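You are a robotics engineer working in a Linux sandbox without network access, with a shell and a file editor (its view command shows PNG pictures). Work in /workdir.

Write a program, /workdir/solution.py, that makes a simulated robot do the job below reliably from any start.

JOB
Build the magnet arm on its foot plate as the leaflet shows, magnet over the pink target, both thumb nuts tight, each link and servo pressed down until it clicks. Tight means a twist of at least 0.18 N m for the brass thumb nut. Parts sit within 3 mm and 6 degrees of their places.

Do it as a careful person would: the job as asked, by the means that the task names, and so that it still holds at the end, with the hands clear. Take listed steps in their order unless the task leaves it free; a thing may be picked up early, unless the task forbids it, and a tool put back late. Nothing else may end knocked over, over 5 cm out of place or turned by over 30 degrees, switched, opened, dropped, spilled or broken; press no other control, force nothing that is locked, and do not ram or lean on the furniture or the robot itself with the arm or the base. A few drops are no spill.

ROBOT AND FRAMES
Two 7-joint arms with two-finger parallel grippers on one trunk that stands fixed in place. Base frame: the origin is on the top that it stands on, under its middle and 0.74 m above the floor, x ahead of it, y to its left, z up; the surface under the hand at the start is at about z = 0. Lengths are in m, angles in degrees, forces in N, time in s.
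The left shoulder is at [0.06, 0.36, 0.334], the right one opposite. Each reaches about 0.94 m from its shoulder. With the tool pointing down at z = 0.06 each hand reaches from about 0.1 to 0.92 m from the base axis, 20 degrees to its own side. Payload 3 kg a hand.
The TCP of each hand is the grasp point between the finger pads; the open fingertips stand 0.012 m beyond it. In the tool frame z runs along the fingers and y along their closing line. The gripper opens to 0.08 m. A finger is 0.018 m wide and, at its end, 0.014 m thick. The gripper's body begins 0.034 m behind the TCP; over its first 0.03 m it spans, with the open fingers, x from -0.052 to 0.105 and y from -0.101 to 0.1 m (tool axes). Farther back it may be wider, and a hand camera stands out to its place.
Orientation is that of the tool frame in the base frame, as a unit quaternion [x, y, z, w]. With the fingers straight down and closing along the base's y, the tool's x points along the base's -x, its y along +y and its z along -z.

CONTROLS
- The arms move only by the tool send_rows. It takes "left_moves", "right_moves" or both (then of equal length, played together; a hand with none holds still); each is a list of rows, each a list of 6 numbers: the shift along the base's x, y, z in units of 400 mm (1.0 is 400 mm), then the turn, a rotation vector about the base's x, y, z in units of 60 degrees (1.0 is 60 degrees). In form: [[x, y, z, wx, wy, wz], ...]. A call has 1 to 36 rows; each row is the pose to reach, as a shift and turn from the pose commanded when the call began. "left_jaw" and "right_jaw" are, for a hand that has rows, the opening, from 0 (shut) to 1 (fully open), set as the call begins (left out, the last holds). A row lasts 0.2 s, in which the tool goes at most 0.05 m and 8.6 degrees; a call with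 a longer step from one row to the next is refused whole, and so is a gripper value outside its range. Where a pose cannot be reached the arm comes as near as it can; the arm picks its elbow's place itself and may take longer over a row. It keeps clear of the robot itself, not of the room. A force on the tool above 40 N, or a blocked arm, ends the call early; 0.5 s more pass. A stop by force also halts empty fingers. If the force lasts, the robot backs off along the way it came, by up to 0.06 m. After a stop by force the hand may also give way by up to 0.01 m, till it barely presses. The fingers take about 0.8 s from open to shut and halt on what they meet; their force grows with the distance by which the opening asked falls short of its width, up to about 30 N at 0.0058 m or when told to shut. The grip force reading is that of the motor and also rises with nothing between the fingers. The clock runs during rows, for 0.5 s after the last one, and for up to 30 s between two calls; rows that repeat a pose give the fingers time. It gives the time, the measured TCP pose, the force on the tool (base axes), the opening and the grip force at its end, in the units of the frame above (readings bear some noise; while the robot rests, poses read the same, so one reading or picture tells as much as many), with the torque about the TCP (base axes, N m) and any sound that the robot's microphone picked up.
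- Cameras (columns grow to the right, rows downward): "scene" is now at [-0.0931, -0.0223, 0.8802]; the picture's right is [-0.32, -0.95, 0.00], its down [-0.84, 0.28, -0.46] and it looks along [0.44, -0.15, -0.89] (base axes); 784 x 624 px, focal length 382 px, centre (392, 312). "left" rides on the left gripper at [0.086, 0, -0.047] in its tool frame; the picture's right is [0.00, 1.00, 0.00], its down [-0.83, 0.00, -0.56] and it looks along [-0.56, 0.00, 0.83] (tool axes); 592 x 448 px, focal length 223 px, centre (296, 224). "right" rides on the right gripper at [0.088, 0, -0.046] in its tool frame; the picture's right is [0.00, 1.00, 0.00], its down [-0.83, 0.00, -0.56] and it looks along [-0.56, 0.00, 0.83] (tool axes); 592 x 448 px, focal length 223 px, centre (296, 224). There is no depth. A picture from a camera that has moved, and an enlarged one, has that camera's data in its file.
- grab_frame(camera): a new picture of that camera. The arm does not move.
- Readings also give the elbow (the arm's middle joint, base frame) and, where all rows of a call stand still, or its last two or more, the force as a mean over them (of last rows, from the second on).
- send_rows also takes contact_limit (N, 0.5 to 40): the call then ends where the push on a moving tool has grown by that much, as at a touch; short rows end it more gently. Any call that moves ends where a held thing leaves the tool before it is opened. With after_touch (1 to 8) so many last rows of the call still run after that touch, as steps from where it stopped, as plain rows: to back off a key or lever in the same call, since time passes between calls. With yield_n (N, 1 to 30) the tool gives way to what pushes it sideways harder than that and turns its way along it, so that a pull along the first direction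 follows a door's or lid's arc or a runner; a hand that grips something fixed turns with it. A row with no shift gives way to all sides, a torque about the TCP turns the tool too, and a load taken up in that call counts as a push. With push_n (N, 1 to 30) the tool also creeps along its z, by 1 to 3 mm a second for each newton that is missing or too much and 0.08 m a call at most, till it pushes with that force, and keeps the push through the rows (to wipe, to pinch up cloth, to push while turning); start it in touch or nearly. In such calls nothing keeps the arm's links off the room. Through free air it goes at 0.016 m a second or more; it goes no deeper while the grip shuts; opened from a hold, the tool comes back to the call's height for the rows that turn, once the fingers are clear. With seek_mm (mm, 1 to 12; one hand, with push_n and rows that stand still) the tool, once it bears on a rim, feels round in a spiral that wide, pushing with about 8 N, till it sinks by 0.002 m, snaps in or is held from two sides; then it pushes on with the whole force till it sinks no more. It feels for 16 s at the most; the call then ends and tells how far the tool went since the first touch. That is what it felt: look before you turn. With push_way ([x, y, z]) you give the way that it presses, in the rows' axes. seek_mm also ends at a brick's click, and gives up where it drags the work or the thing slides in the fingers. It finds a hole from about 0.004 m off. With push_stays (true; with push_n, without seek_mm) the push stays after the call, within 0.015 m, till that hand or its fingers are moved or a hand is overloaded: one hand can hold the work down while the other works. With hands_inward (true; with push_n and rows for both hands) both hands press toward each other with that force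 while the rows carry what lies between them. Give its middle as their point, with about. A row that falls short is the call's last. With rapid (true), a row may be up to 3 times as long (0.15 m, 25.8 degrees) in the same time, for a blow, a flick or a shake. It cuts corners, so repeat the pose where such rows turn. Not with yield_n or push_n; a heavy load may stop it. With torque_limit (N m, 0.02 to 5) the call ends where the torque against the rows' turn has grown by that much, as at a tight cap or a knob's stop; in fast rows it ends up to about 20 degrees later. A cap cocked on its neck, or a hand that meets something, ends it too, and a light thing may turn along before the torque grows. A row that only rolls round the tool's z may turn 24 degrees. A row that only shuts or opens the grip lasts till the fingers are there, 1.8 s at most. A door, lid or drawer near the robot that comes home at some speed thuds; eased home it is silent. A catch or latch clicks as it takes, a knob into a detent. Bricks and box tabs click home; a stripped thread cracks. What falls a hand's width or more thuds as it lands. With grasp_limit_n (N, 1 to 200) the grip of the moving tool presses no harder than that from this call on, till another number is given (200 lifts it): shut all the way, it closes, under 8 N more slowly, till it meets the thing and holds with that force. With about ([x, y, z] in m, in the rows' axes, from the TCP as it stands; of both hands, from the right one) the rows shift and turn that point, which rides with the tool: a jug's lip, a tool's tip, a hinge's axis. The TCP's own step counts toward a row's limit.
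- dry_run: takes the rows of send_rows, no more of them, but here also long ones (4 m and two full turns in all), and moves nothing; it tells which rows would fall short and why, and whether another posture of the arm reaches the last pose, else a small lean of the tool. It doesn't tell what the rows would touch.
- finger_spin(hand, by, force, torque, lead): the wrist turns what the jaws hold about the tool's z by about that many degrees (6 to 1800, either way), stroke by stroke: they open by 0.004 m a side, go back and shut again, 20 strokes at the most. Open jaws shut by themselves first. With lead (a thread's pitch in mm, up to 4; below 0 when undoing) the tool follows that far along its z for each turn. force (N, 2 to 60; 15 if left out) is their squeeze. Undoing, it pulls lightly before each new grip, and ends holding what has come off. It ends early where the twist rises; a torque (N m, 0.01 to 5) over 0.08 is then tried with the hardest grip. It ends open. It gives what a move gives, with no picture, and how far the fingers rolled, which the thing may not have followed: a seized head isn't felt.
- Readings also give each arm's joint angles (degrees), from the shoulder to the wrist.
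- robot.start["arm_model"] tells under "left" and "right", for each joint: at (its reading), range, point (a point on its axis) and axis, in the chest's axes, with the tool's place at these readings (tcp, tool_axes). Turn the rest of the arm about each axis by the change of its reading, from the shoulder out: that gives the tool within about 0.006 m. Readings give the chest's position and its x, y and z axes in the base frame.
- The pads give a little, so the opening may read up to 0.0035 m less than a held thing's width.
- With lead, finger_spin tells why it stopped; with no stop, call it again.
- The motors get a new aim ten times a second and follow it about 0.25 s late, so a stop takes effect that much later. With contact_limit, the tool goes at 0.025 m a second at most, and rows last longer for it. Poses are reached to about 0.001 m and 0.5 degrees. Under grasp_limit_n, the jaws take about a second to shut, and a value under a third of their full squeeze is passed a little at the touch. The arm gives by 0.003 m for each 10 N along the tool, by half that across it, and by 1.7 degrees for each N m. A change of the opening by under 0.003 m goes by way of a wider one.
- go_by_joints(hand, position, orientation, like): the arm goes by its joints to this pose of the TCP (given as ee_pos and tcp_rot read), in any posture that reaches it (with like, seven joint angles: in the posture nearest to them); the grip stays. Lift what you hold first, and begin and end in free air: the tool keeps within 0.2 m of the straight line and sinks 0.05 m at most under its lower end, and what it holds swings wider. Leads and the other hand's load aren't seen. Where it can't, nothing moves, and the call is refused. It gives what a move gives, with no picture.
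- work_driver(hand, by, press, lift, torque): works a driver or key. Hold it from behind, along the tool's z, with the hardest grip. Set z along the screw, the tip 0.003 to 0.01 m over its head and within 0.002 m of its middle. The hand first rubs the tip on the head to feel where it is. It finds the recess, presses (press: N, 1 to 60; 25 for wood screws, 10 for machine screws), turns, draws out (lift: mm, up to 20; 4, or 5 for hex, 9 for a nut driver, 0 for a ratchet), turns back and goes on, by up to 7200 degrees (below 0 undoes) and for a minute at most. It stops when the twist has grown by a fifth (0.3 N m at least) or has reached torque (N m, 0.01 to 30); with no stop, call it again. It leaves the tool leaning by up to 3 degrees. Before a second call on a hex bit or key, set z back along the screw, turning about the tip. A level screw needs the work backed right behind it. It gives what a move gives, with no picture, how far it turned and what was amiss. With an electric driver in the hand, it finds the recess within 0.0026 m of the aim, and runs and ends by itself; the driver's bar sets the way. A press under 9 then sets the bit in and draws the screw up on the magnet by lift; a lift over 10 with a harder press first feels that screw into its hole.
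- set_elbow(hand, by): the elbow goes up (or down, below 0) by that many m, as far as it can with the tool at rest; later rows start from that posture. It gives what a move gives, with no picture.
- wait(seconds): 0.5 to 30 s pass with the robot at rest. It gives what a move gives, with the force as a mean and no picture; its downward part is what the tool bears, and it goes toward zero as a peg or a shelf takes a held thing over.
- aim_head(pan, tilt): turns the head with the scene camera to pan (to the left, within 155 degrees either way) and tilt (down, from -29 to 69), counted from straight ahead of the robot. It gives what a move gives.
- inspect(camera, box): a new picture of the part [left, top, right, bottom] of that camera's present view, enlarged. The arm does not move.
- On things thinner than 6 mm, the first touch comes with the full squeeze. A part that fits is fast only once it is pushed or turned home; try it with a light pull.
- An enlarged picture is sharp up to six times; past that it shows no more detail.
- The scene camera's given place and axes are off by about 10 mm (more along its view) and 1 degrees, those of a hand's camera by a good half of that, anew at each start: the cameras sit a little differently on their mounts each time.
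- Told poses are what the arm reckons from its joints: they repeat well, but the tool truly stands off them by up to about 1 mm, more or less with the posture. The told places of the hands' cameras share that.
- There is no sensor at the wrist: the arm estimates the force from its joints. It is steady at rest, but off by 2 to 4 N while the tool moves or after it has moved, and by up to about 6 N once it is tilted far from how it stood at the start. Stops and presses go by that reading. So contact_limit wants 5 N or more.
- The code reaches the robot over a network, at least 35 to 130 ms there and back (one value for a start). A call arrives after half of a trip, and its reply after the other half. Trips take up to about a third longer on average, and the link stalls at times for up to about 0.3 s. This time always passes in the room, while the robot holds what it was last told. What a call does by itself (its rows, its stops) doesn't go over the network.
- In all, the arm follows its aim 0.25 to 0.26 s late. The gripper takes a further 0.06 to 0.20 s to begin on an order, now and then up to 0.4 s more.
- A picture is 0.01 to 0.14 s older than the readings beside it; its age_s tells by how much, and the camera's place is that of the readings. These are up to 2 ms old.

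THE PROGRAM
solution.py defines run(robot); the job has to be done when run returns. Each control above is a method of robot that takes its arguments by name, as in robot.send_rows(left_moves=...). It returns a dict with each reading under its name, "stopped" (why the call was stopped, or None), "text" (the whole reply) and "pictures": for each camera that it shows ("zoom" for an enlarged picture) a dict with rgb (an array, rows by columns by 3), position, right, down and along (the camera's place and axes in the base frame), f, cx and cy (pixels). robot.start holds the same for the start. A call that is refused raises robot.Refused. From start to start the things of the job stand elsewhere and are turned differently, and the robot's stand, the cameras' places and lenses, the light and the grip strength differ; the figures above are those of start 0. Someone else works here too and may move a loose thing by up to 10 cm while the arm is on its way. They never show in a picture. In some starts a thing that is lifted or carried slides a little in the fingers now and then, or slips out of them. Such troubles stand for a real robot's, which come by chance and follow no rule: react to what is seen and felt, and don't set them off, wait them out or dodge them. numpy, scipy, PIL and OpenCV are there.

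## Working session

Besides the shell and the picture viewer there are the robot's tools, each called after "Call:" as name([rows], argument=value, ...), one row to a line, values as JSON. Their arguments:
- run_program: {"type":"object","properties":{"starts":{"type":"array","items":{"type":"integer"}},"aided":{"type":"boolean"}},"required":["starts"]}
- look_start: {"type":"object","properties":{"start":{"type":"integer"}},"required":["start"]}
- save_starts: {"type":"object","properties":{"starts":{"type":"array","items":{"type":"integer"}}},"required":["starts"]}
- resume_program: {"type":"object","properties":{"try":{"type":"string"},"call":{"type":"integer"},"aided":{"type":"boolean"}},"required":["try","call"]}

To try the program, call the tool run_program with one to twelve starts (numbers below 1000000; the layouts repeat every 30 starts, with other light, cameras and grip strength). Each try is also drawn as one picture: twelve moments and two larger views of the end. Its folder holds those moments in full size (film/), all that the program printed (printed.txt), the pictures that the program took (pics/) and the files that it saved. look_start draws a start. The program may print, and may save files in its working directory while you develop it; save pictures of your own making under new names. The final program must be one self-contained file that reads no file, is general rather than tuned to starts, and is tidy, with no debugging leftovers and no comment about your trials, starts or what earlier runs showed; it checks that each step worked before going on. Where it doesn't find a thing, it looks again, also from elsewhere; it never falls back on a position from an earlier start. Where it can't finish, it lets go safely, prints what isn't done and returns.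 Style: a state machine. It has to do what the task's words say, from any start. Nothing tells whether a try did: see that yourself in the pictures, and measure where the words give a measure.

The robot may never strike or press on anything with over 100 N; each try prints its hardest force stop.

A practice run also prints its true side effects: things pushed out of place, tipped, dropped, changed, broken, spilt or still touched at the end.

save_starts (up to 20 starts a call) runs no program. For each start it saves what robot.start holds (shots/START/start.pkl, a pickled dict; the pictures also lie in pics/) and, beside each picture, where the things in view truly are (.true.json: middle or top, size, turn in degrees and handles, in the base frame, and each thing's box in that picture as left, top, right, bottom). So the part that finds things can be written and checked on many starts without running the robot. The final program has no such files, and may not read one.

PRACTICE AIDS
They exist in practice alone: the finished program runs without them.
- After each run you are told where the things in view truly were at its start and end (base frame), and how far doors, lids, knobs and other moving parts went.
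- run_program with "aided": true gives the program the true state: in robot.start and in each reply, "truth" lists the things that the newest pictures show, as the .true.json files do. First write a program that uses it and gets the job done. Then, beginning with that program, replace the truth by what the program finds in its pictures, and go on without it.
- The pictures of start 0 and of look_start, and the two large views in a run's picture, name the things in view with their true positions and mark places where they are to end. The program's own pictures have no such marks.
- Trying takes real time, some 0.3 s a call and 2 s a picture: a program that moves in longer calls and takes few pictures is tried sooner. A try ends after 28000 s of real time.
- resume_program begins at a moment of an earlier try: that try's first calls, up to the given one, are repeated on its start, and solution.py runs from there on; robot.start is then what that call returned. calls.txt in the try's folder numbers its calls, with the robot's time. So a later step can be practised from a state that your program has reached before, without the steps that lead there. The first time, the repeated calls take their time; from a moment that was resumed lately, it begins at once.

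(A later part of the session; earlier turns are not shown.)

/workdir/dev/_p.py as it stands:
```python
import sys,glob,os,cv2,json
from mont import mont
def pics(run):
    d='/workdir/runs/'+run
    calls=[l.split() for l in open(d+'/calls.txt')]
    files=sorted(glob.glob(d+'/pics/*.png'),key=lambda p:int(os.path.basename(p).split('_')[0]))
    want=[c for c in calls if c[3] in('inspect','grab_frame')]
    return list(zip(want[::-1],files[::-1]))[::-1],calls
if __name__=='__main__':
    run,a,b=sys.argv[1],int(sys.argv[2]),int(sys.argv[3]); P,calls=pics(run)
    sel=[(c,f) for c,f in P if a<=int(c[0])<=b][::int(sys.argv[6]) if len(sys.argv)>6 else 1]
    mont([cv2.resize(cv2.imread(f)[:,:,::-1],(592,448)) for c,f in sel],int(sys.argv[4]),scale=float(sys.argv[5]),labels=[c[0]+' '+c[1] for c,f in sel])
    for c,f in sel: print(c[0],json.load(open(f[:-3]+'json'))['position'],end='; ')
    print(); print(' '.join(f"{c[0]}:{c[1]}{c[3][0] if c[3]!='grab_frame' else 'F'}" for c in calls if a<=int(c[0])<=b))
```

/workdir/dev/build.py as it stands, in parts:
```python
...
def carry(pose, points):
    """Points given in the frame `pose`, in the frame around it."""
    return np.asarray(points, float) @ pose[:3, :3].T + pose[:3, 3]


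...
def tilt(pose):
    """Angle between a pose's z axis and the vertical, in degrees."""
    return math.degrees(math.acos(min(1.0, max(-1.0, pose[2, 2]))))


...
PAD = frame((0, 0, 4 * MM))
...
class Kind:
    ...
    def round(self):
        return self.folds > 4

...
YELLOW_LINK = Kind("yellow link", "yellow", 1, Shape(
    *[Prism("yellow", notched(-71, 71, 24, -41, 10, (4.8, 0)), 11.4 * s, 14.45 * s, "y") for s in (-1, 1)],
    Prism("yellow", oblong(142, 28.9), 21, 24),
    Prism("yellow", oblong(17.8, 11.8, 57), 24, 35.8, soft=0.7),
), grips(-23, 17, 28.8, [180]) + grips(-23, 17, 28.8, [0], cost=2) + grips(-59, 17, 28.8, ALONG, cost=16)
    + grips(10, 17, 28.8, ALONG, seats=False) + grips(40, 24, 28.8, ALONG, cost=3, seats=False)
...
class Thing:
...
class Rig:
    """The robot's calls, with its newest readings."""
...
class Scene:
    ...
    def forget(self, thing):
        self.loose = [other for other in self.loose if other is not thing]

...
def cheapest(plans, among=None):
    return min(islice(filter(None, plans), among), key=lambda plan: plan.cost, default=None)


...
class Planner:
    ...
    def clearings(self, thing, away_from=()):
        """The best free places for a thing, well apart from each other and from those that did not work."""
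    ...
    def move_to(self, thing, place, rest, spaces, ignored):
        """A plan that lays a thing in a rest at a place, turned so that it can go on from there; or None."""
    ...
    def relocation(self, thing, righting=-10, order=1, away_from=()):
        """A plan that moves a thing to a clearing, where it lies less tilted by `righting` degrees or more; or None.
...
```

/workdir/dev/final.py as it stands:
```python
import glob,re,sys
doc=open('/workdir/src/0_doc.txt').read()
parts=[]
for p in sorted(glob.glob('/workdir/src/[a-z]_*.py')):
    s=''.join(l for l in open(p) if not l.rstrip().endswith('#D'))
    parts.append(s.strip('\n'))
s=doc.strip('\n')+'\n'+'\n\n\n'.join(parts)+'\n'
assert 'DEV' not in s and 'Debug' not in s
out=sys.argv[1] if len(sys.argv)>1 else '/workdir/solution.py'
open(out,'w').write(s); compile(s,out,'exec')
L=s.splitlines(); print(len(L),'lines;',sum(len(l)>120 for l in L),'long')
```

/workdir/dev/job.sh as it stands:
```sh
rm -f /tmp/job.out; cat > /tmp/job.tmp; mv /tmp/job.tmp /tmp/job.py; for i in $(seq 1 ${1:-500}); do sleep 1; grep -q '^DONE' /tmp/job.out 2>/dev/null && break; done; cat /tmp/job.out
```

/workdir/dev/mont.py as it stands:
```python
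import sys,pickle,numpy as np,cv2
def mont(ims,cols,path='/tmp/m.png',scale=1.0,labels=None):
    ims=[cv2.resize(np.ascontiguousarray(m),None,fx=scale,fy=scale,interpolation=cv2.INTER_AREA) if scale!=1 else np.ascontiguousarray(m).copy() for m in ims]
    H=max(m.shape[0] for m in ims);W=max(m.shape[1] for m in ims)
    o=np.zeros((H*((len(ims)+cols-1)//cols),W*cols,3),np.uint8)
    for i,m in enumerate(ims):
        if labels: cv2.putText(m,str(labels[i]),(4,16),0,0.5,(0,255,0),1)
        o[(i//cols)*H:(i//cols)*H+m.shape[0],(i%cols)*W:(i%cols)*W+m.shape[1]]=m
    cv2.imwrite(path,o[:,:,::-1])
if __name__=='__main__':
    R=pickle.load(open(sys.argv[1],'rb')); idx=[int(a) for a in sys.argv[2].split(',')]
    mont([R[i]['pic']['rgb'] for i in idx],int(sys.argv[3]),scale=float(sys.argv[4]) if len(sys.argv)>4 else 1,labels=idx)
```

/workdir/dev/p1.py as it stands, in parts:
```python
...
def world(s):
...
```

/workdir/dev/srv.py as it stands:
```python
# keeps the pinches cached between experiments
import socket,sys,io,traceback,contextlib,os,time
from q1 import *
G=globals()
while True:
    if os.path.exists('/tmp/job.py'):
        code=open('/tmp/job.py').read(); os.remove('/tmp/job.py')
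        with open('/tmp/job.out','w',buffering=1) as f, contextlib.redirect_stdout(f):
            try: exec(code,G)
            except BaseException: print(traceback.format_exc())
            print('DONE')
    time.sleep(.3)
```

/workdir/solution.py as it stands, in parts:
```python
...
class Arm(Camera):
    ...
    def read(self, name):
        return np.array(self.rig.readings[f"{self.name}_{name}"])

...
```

View /tmp/m46.png

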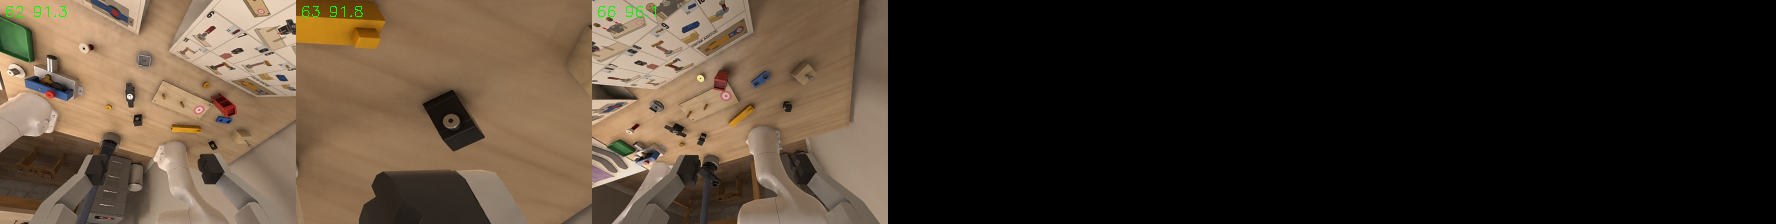

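```bash
cd /workdir/dev; export OMP_NUM_THREADS=1 OPENBLAS_NUM_THREADS=1; (nohup python -B srv.py >/tmp/srv.txt 2>&1 &); sh job.sh 300 <<'EOF'
Rig.report=lambda s,n:None
rests=YELLOW_LINK.rests
on_end = next(n for n, r in enumerate(rests) if abs(r[2, 0]) > 0.9)
for s in (29,1,2):
    j,R=world(s); sc=j.scene; planner=j.planner
    def link(): return next(t for t in sc.loose if t.kind is YELLOW_LINK)
    def do(p):
        print(s,p.arm.name,round(p.cost),round(tilt(p.thing.pose)),round(tilt(p.goal)),np.round(p.goal[:3,3],2),np.round(carry(p.grip.pose,PAD[:3,3])*1000),flush=True); sc.forget(p.thing); sc.loose.append(Thing(p.thing.kind,p.settled))
    for rest in on_end,len(rests)-1:
        for _ in range(3):
            thing=link()
            if abs(tilt(thing.pose) - tilt(rests[rest])) < 10: break
            spaces = planner.spaces([thing])
            plan = cheapest((planner.move_to(thing, place, rest, spaces, [thing]) for place in planner.clearings(thing)), 3) or planner.relocation(thing,order=-1)
            if plan: do(plan)
    if tilt(link().pose)>170: break
EOF
```

```text
29 left 12 0 0 [0.34 0.37 0.  ] [10.  0. 15.]
29 right 39 0 90 [0.37 0.35 0.07] [10.  0. 16.]
29 right 30 90 141 [0.28 0.43 0.07] [-60.   0.  14.]
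DONE
```

```bash
cd /workdir; pkill -f srv.py; python - <<'EOF'
s=open('/workdir/runs/046_start270/solution.py').read()
s=s.replace("for place in planner.clearings(thing)), 3)\n                if plan:","for place in planner.clearings(thing)), 3) or planner.relocation(thing, order=-1, away_from=[thing.middle])\n                if plan:")
s=s.replace("            for _ in range(2):\n                thing = link()","            for _ in range(3):\n                thing = link()")
assert 'away_from=[thing.middle]' in s
open('/workdir/solution.py','w').write(s)
EOF
```

```text
(no output)
```

Call:
run_program(starts=[269], aided=true)

```text
start 269: the program ran to its end; ended at 313 s after 191 calls; force stops 0; side effects: none; picture: runs/047_start269/film.png
truly, at the start (base frame, m): base servo middle [0.246, 0.024, 0.024], turned -110.0 degrees; red magnet coil middle [0.254, 0.141, 0.027], turned 170.0 degrees; steel magnet core middle [0.26, -0.356, 0.047], turned 115.0 degrees; brass thumb nut middle [0.08, -0.024, 0.008], turned 156.0 degrees; brass thumb nut middle [0.279, -0.186, 0.008], turned -43.0 degrees; grey turntable middle [0.134, 0.24, 0.011], turned 94.0 degrees; shoulder servo middle [0.289, 0.218, 0.026], turned 71.0 degrees; red link middle [0.222, -0.264, 0.055], turned -96.0 degrees; elbow servo middle [0.298, -0.281, 0.021], turned 0.0 degrees; yellow link middle [0.151, -0.097, 0.018], turned -2.0 degrees; blue magnet bracket middle [0.439, -0.241, 0.006], turned 27.0 degrees; magnet arm leaflet middle [0.605, 0.008, 0.133], turned -89.0 degrees; drilled wood block middle [0.26, -0.356, 0.025], turned -65.0 degrees
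truly, at the end (base frame, m): base servo middle [0.246, 0.024, 0.024], turned -110.0 degrees; red magnet coil middle [0.254, 0.141, 0.027], turned 170.0 degrees; steel magnet core middle [0.26, -0.356, 0.047], turned 115.0 degrees; brass thumb nut middle [0.08, -0.024, 0.008], turned 156.0 degrees; brass thumb nut middle [0.279, -0.186, 0.008], turned -43.0 degrees; grey turntable middle [0.134, 0.24, 0.011], turned 94.0 degrees; shoulder servo middle [0.289, 0.218, 0.026], turned 71.0 degrees; red link middle [0.222, -0.264, 0.055], turned -96.0 degrees; elbow servo middle [0.298, -0.281, 0.021], turned 0.0 degrees; yellow link middle [0.4, -0.39, 0.018], turned -171.0 degrees; blue magnet bracket middle [0.439, -0.241, 0.006], turned 27.0 degrees
the left hand moves the yellow link from (0.150, -0.096) lean 15 tilt 0 0 cost 9 to [0.38 0.33 0.  ] pad [-23.   0.  15.]
now 0 -2 [0.381 0.331 0.019]
the right hand moves the yellow link from (0.381, 0.331) lean 30 tilt 0 90 cost 17 to [ 0.442 -0.409  0.071] pad [10.  0. 16.]
now 90 -130 [ 0.461 -0.409  0.071]
the right hand moves the yellow link from (0.461, -0.409) lean 0 tilt 90 141 cost 27 to [ 0.362 -0.383  0.069] pad [-60.   0.  14.]
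now 174 170 [ 0.396 -0.389  0.013]
the right hand moves the yellow link from (0.396, -0.389) lean 36 tilt 174 90 cost 11 to [ 0.477 -0.404  0.071] pad [-20.   0.  14.]
now 90 -21 [ 0.46  -0.41   0.072]
the right hand moves the yellow link from (0.460, -0.410) lean 45 tilt 90 0 cost 38 to [ 0.4  -0.39  0.  ] pad [-20.   0.  14.]
now 0 -171 [ 0.4   -0.39   0.018]
```

```bash
cd /workdir; cp /tmp/final_046.py solution.py; cd dev; export OMP_NUM_THREADS=1 OPENBLAS_NUM_THREADS=1; python -B _p.py 047_start269 66 260 6 0.5; cp /tmp/m.png /tmp/m47.png
```

```text
71 [0.0801, -0.0905, 0.1739]; 72 [0.0801, -0.0905, 0.1739]; 75 [0.0686, -0.09, 0.1271]; 83 [0.2865, 0.3363, 0.1266]; 89 [0.287, 0.3347, 0.1382]; 96 [0.2454, 0.3369, 0.0972]; 97 [0.2458, 0.3368, 0.0979]; 100 [0.2728, 0.3327, 0.0542]; 110 [0.4598, -0.4099, 0.2012]; 116 [0.4593, -0.4102, 0.2116]; 121 [0.3717, -0.4047, 0.2737]; 122 [0.3716, -0.4047, 0.2736]; 125 [0.3705, -0.4053, 0.222]; 133 [0.4015, -0.3891, 0.2364]; 139 [0.4013, -0.3906, 0.244]; 142 [0.4286, -0.3939, 0.1803]; 143 [0.4285, -0.3939, 0.1804]; 146 [0.4006, -0.3882, 0.141]; 154 [0.5456, -0.3783, 0.0823]; 160 [0.5455, -0.3791, 0.0937]; 167 [0.3132, -0.4626, 0.1308]; 168 [0.3132, -0.4625, 0.1309]; 171 [0.3458, -0.4507, 0.0963]; 181 [0.3965, -0.3911, 0.1518]; 187 [0.3961, -0.3908, 0.1611]; 
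66:110.4g 67:111.7s 68:113.4g 69:115.0g 70:116.6g 71:116.8F 72:117.7i 73:120.3d 74:121.5s 75:121.7i 76:124.3s 77:126.3s 78:127.4s 79:128.6s 80:130.1s 81:132.7g 82:133.7s 83:134.0i 84:134.9s 85:136.5s 86:138.1s 87:139.1s 88:140.6s 89:140.7i 90:159.4g 91:161.0g 92:162.8g 93:164.1s 94:166.2g 95:168.2g 96:168.4F 97:169.3i 98:172.2d 99:173.5s 100:173.6i 101:175.7s 102:177.8s 103:178.8s 104:180.1s 105:183.5s 106:185.2g 107:186.8g 108:188.4g 109:191.5s 110:191.6i 111:192.5s 112:194.2s 113:195.8s 114:196.9s 115:198.3s 116:198.4i 117:205.8s 118:207.3s 119:208.8g 120:210.4g 121:210.5F 122:211.2i 123:214.1d 124:215.5s 125:215.6i 126:217.5s 127:219.5s 128:220.8s 129:222.0s 130:223.7g 131:225.2g 132:226.3s 133:226.4i 134:227.4s 135:229.0s 136:230.6s 137:231.8s 138:233.2s 139:233.4i 140:240.0s 141:241.4g 142:241.6F 143:242.6i 144:244.8d 145:246.1s 146:246.2i 147:248.8s 148:250.9s 149:252.1s 150:253.3s 151:254.8s 152:256.6s 153:262.2g 154:262.3i 155:263.3s 156:265.1s 157:266.7s 158:267.8s 159:269.2s 160:269.4i 161:274.6s 162:276.0s 163:277.8g 164:279.6g 165:281.4g 166:282.5s 167:282.6F 168:283.3i 169:285.7d 170:287.0s 171:287.1i 172:288.7s 173:290.7s 174:291.8s 175:293.0s 176:294.9g 177:296.6g 178:298.3g 179:300.0g 180:301.1s 181:301.2i 182:302.1s 183:303.7s 184:305.4s 185:306.4s 186:307.8s 187:307.9i 188:310.8g 189:312.5g
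```

View /tmp/m47.png

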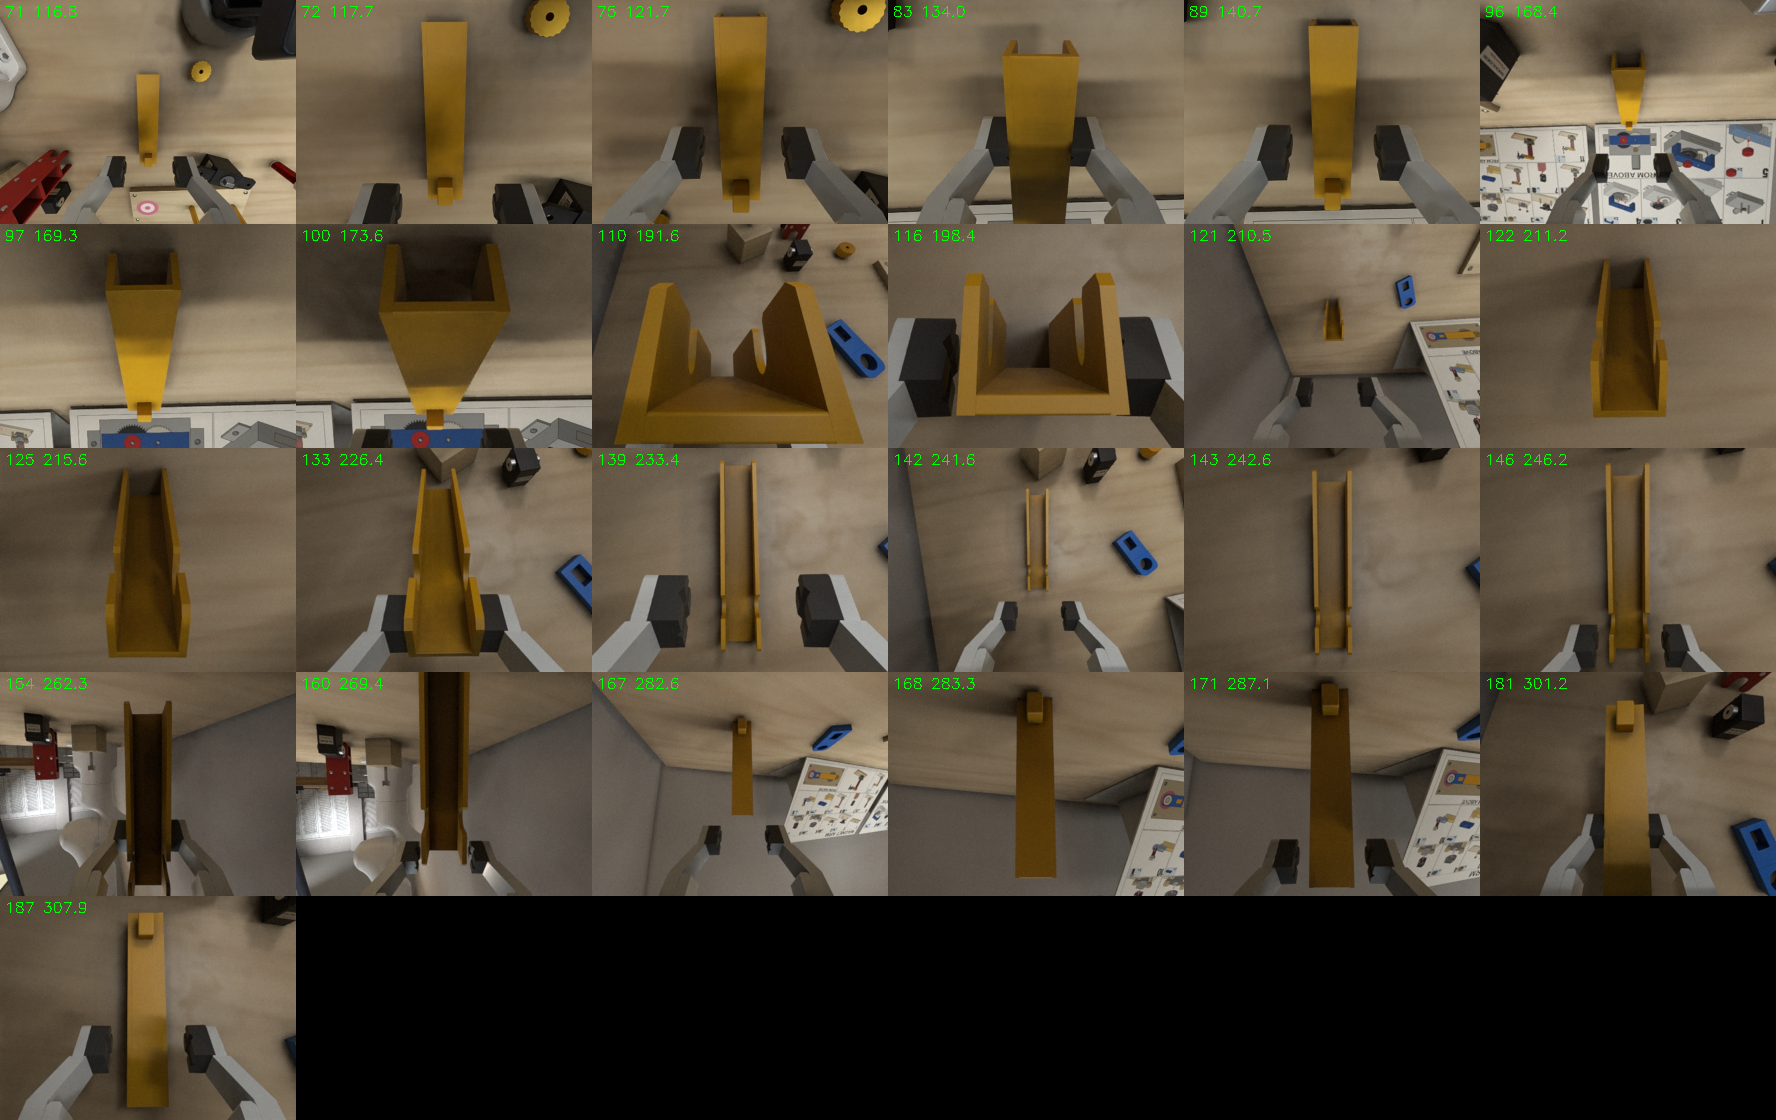

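```bash
cd /workdir; export OMP_NUM_THREADS=1 OPENBLAS_NUM_THREADS=1; python -B dev/final.py; cmp solution.py /tmp/final_046.py && tail -4 solution.py; pgrep -f srv.py; diff runs/044_start260/solution.py solution.py | grep -c '^>'
```

```text
2961 lines; 0 long


def run(robot):
    Job(robot).run()
36
```

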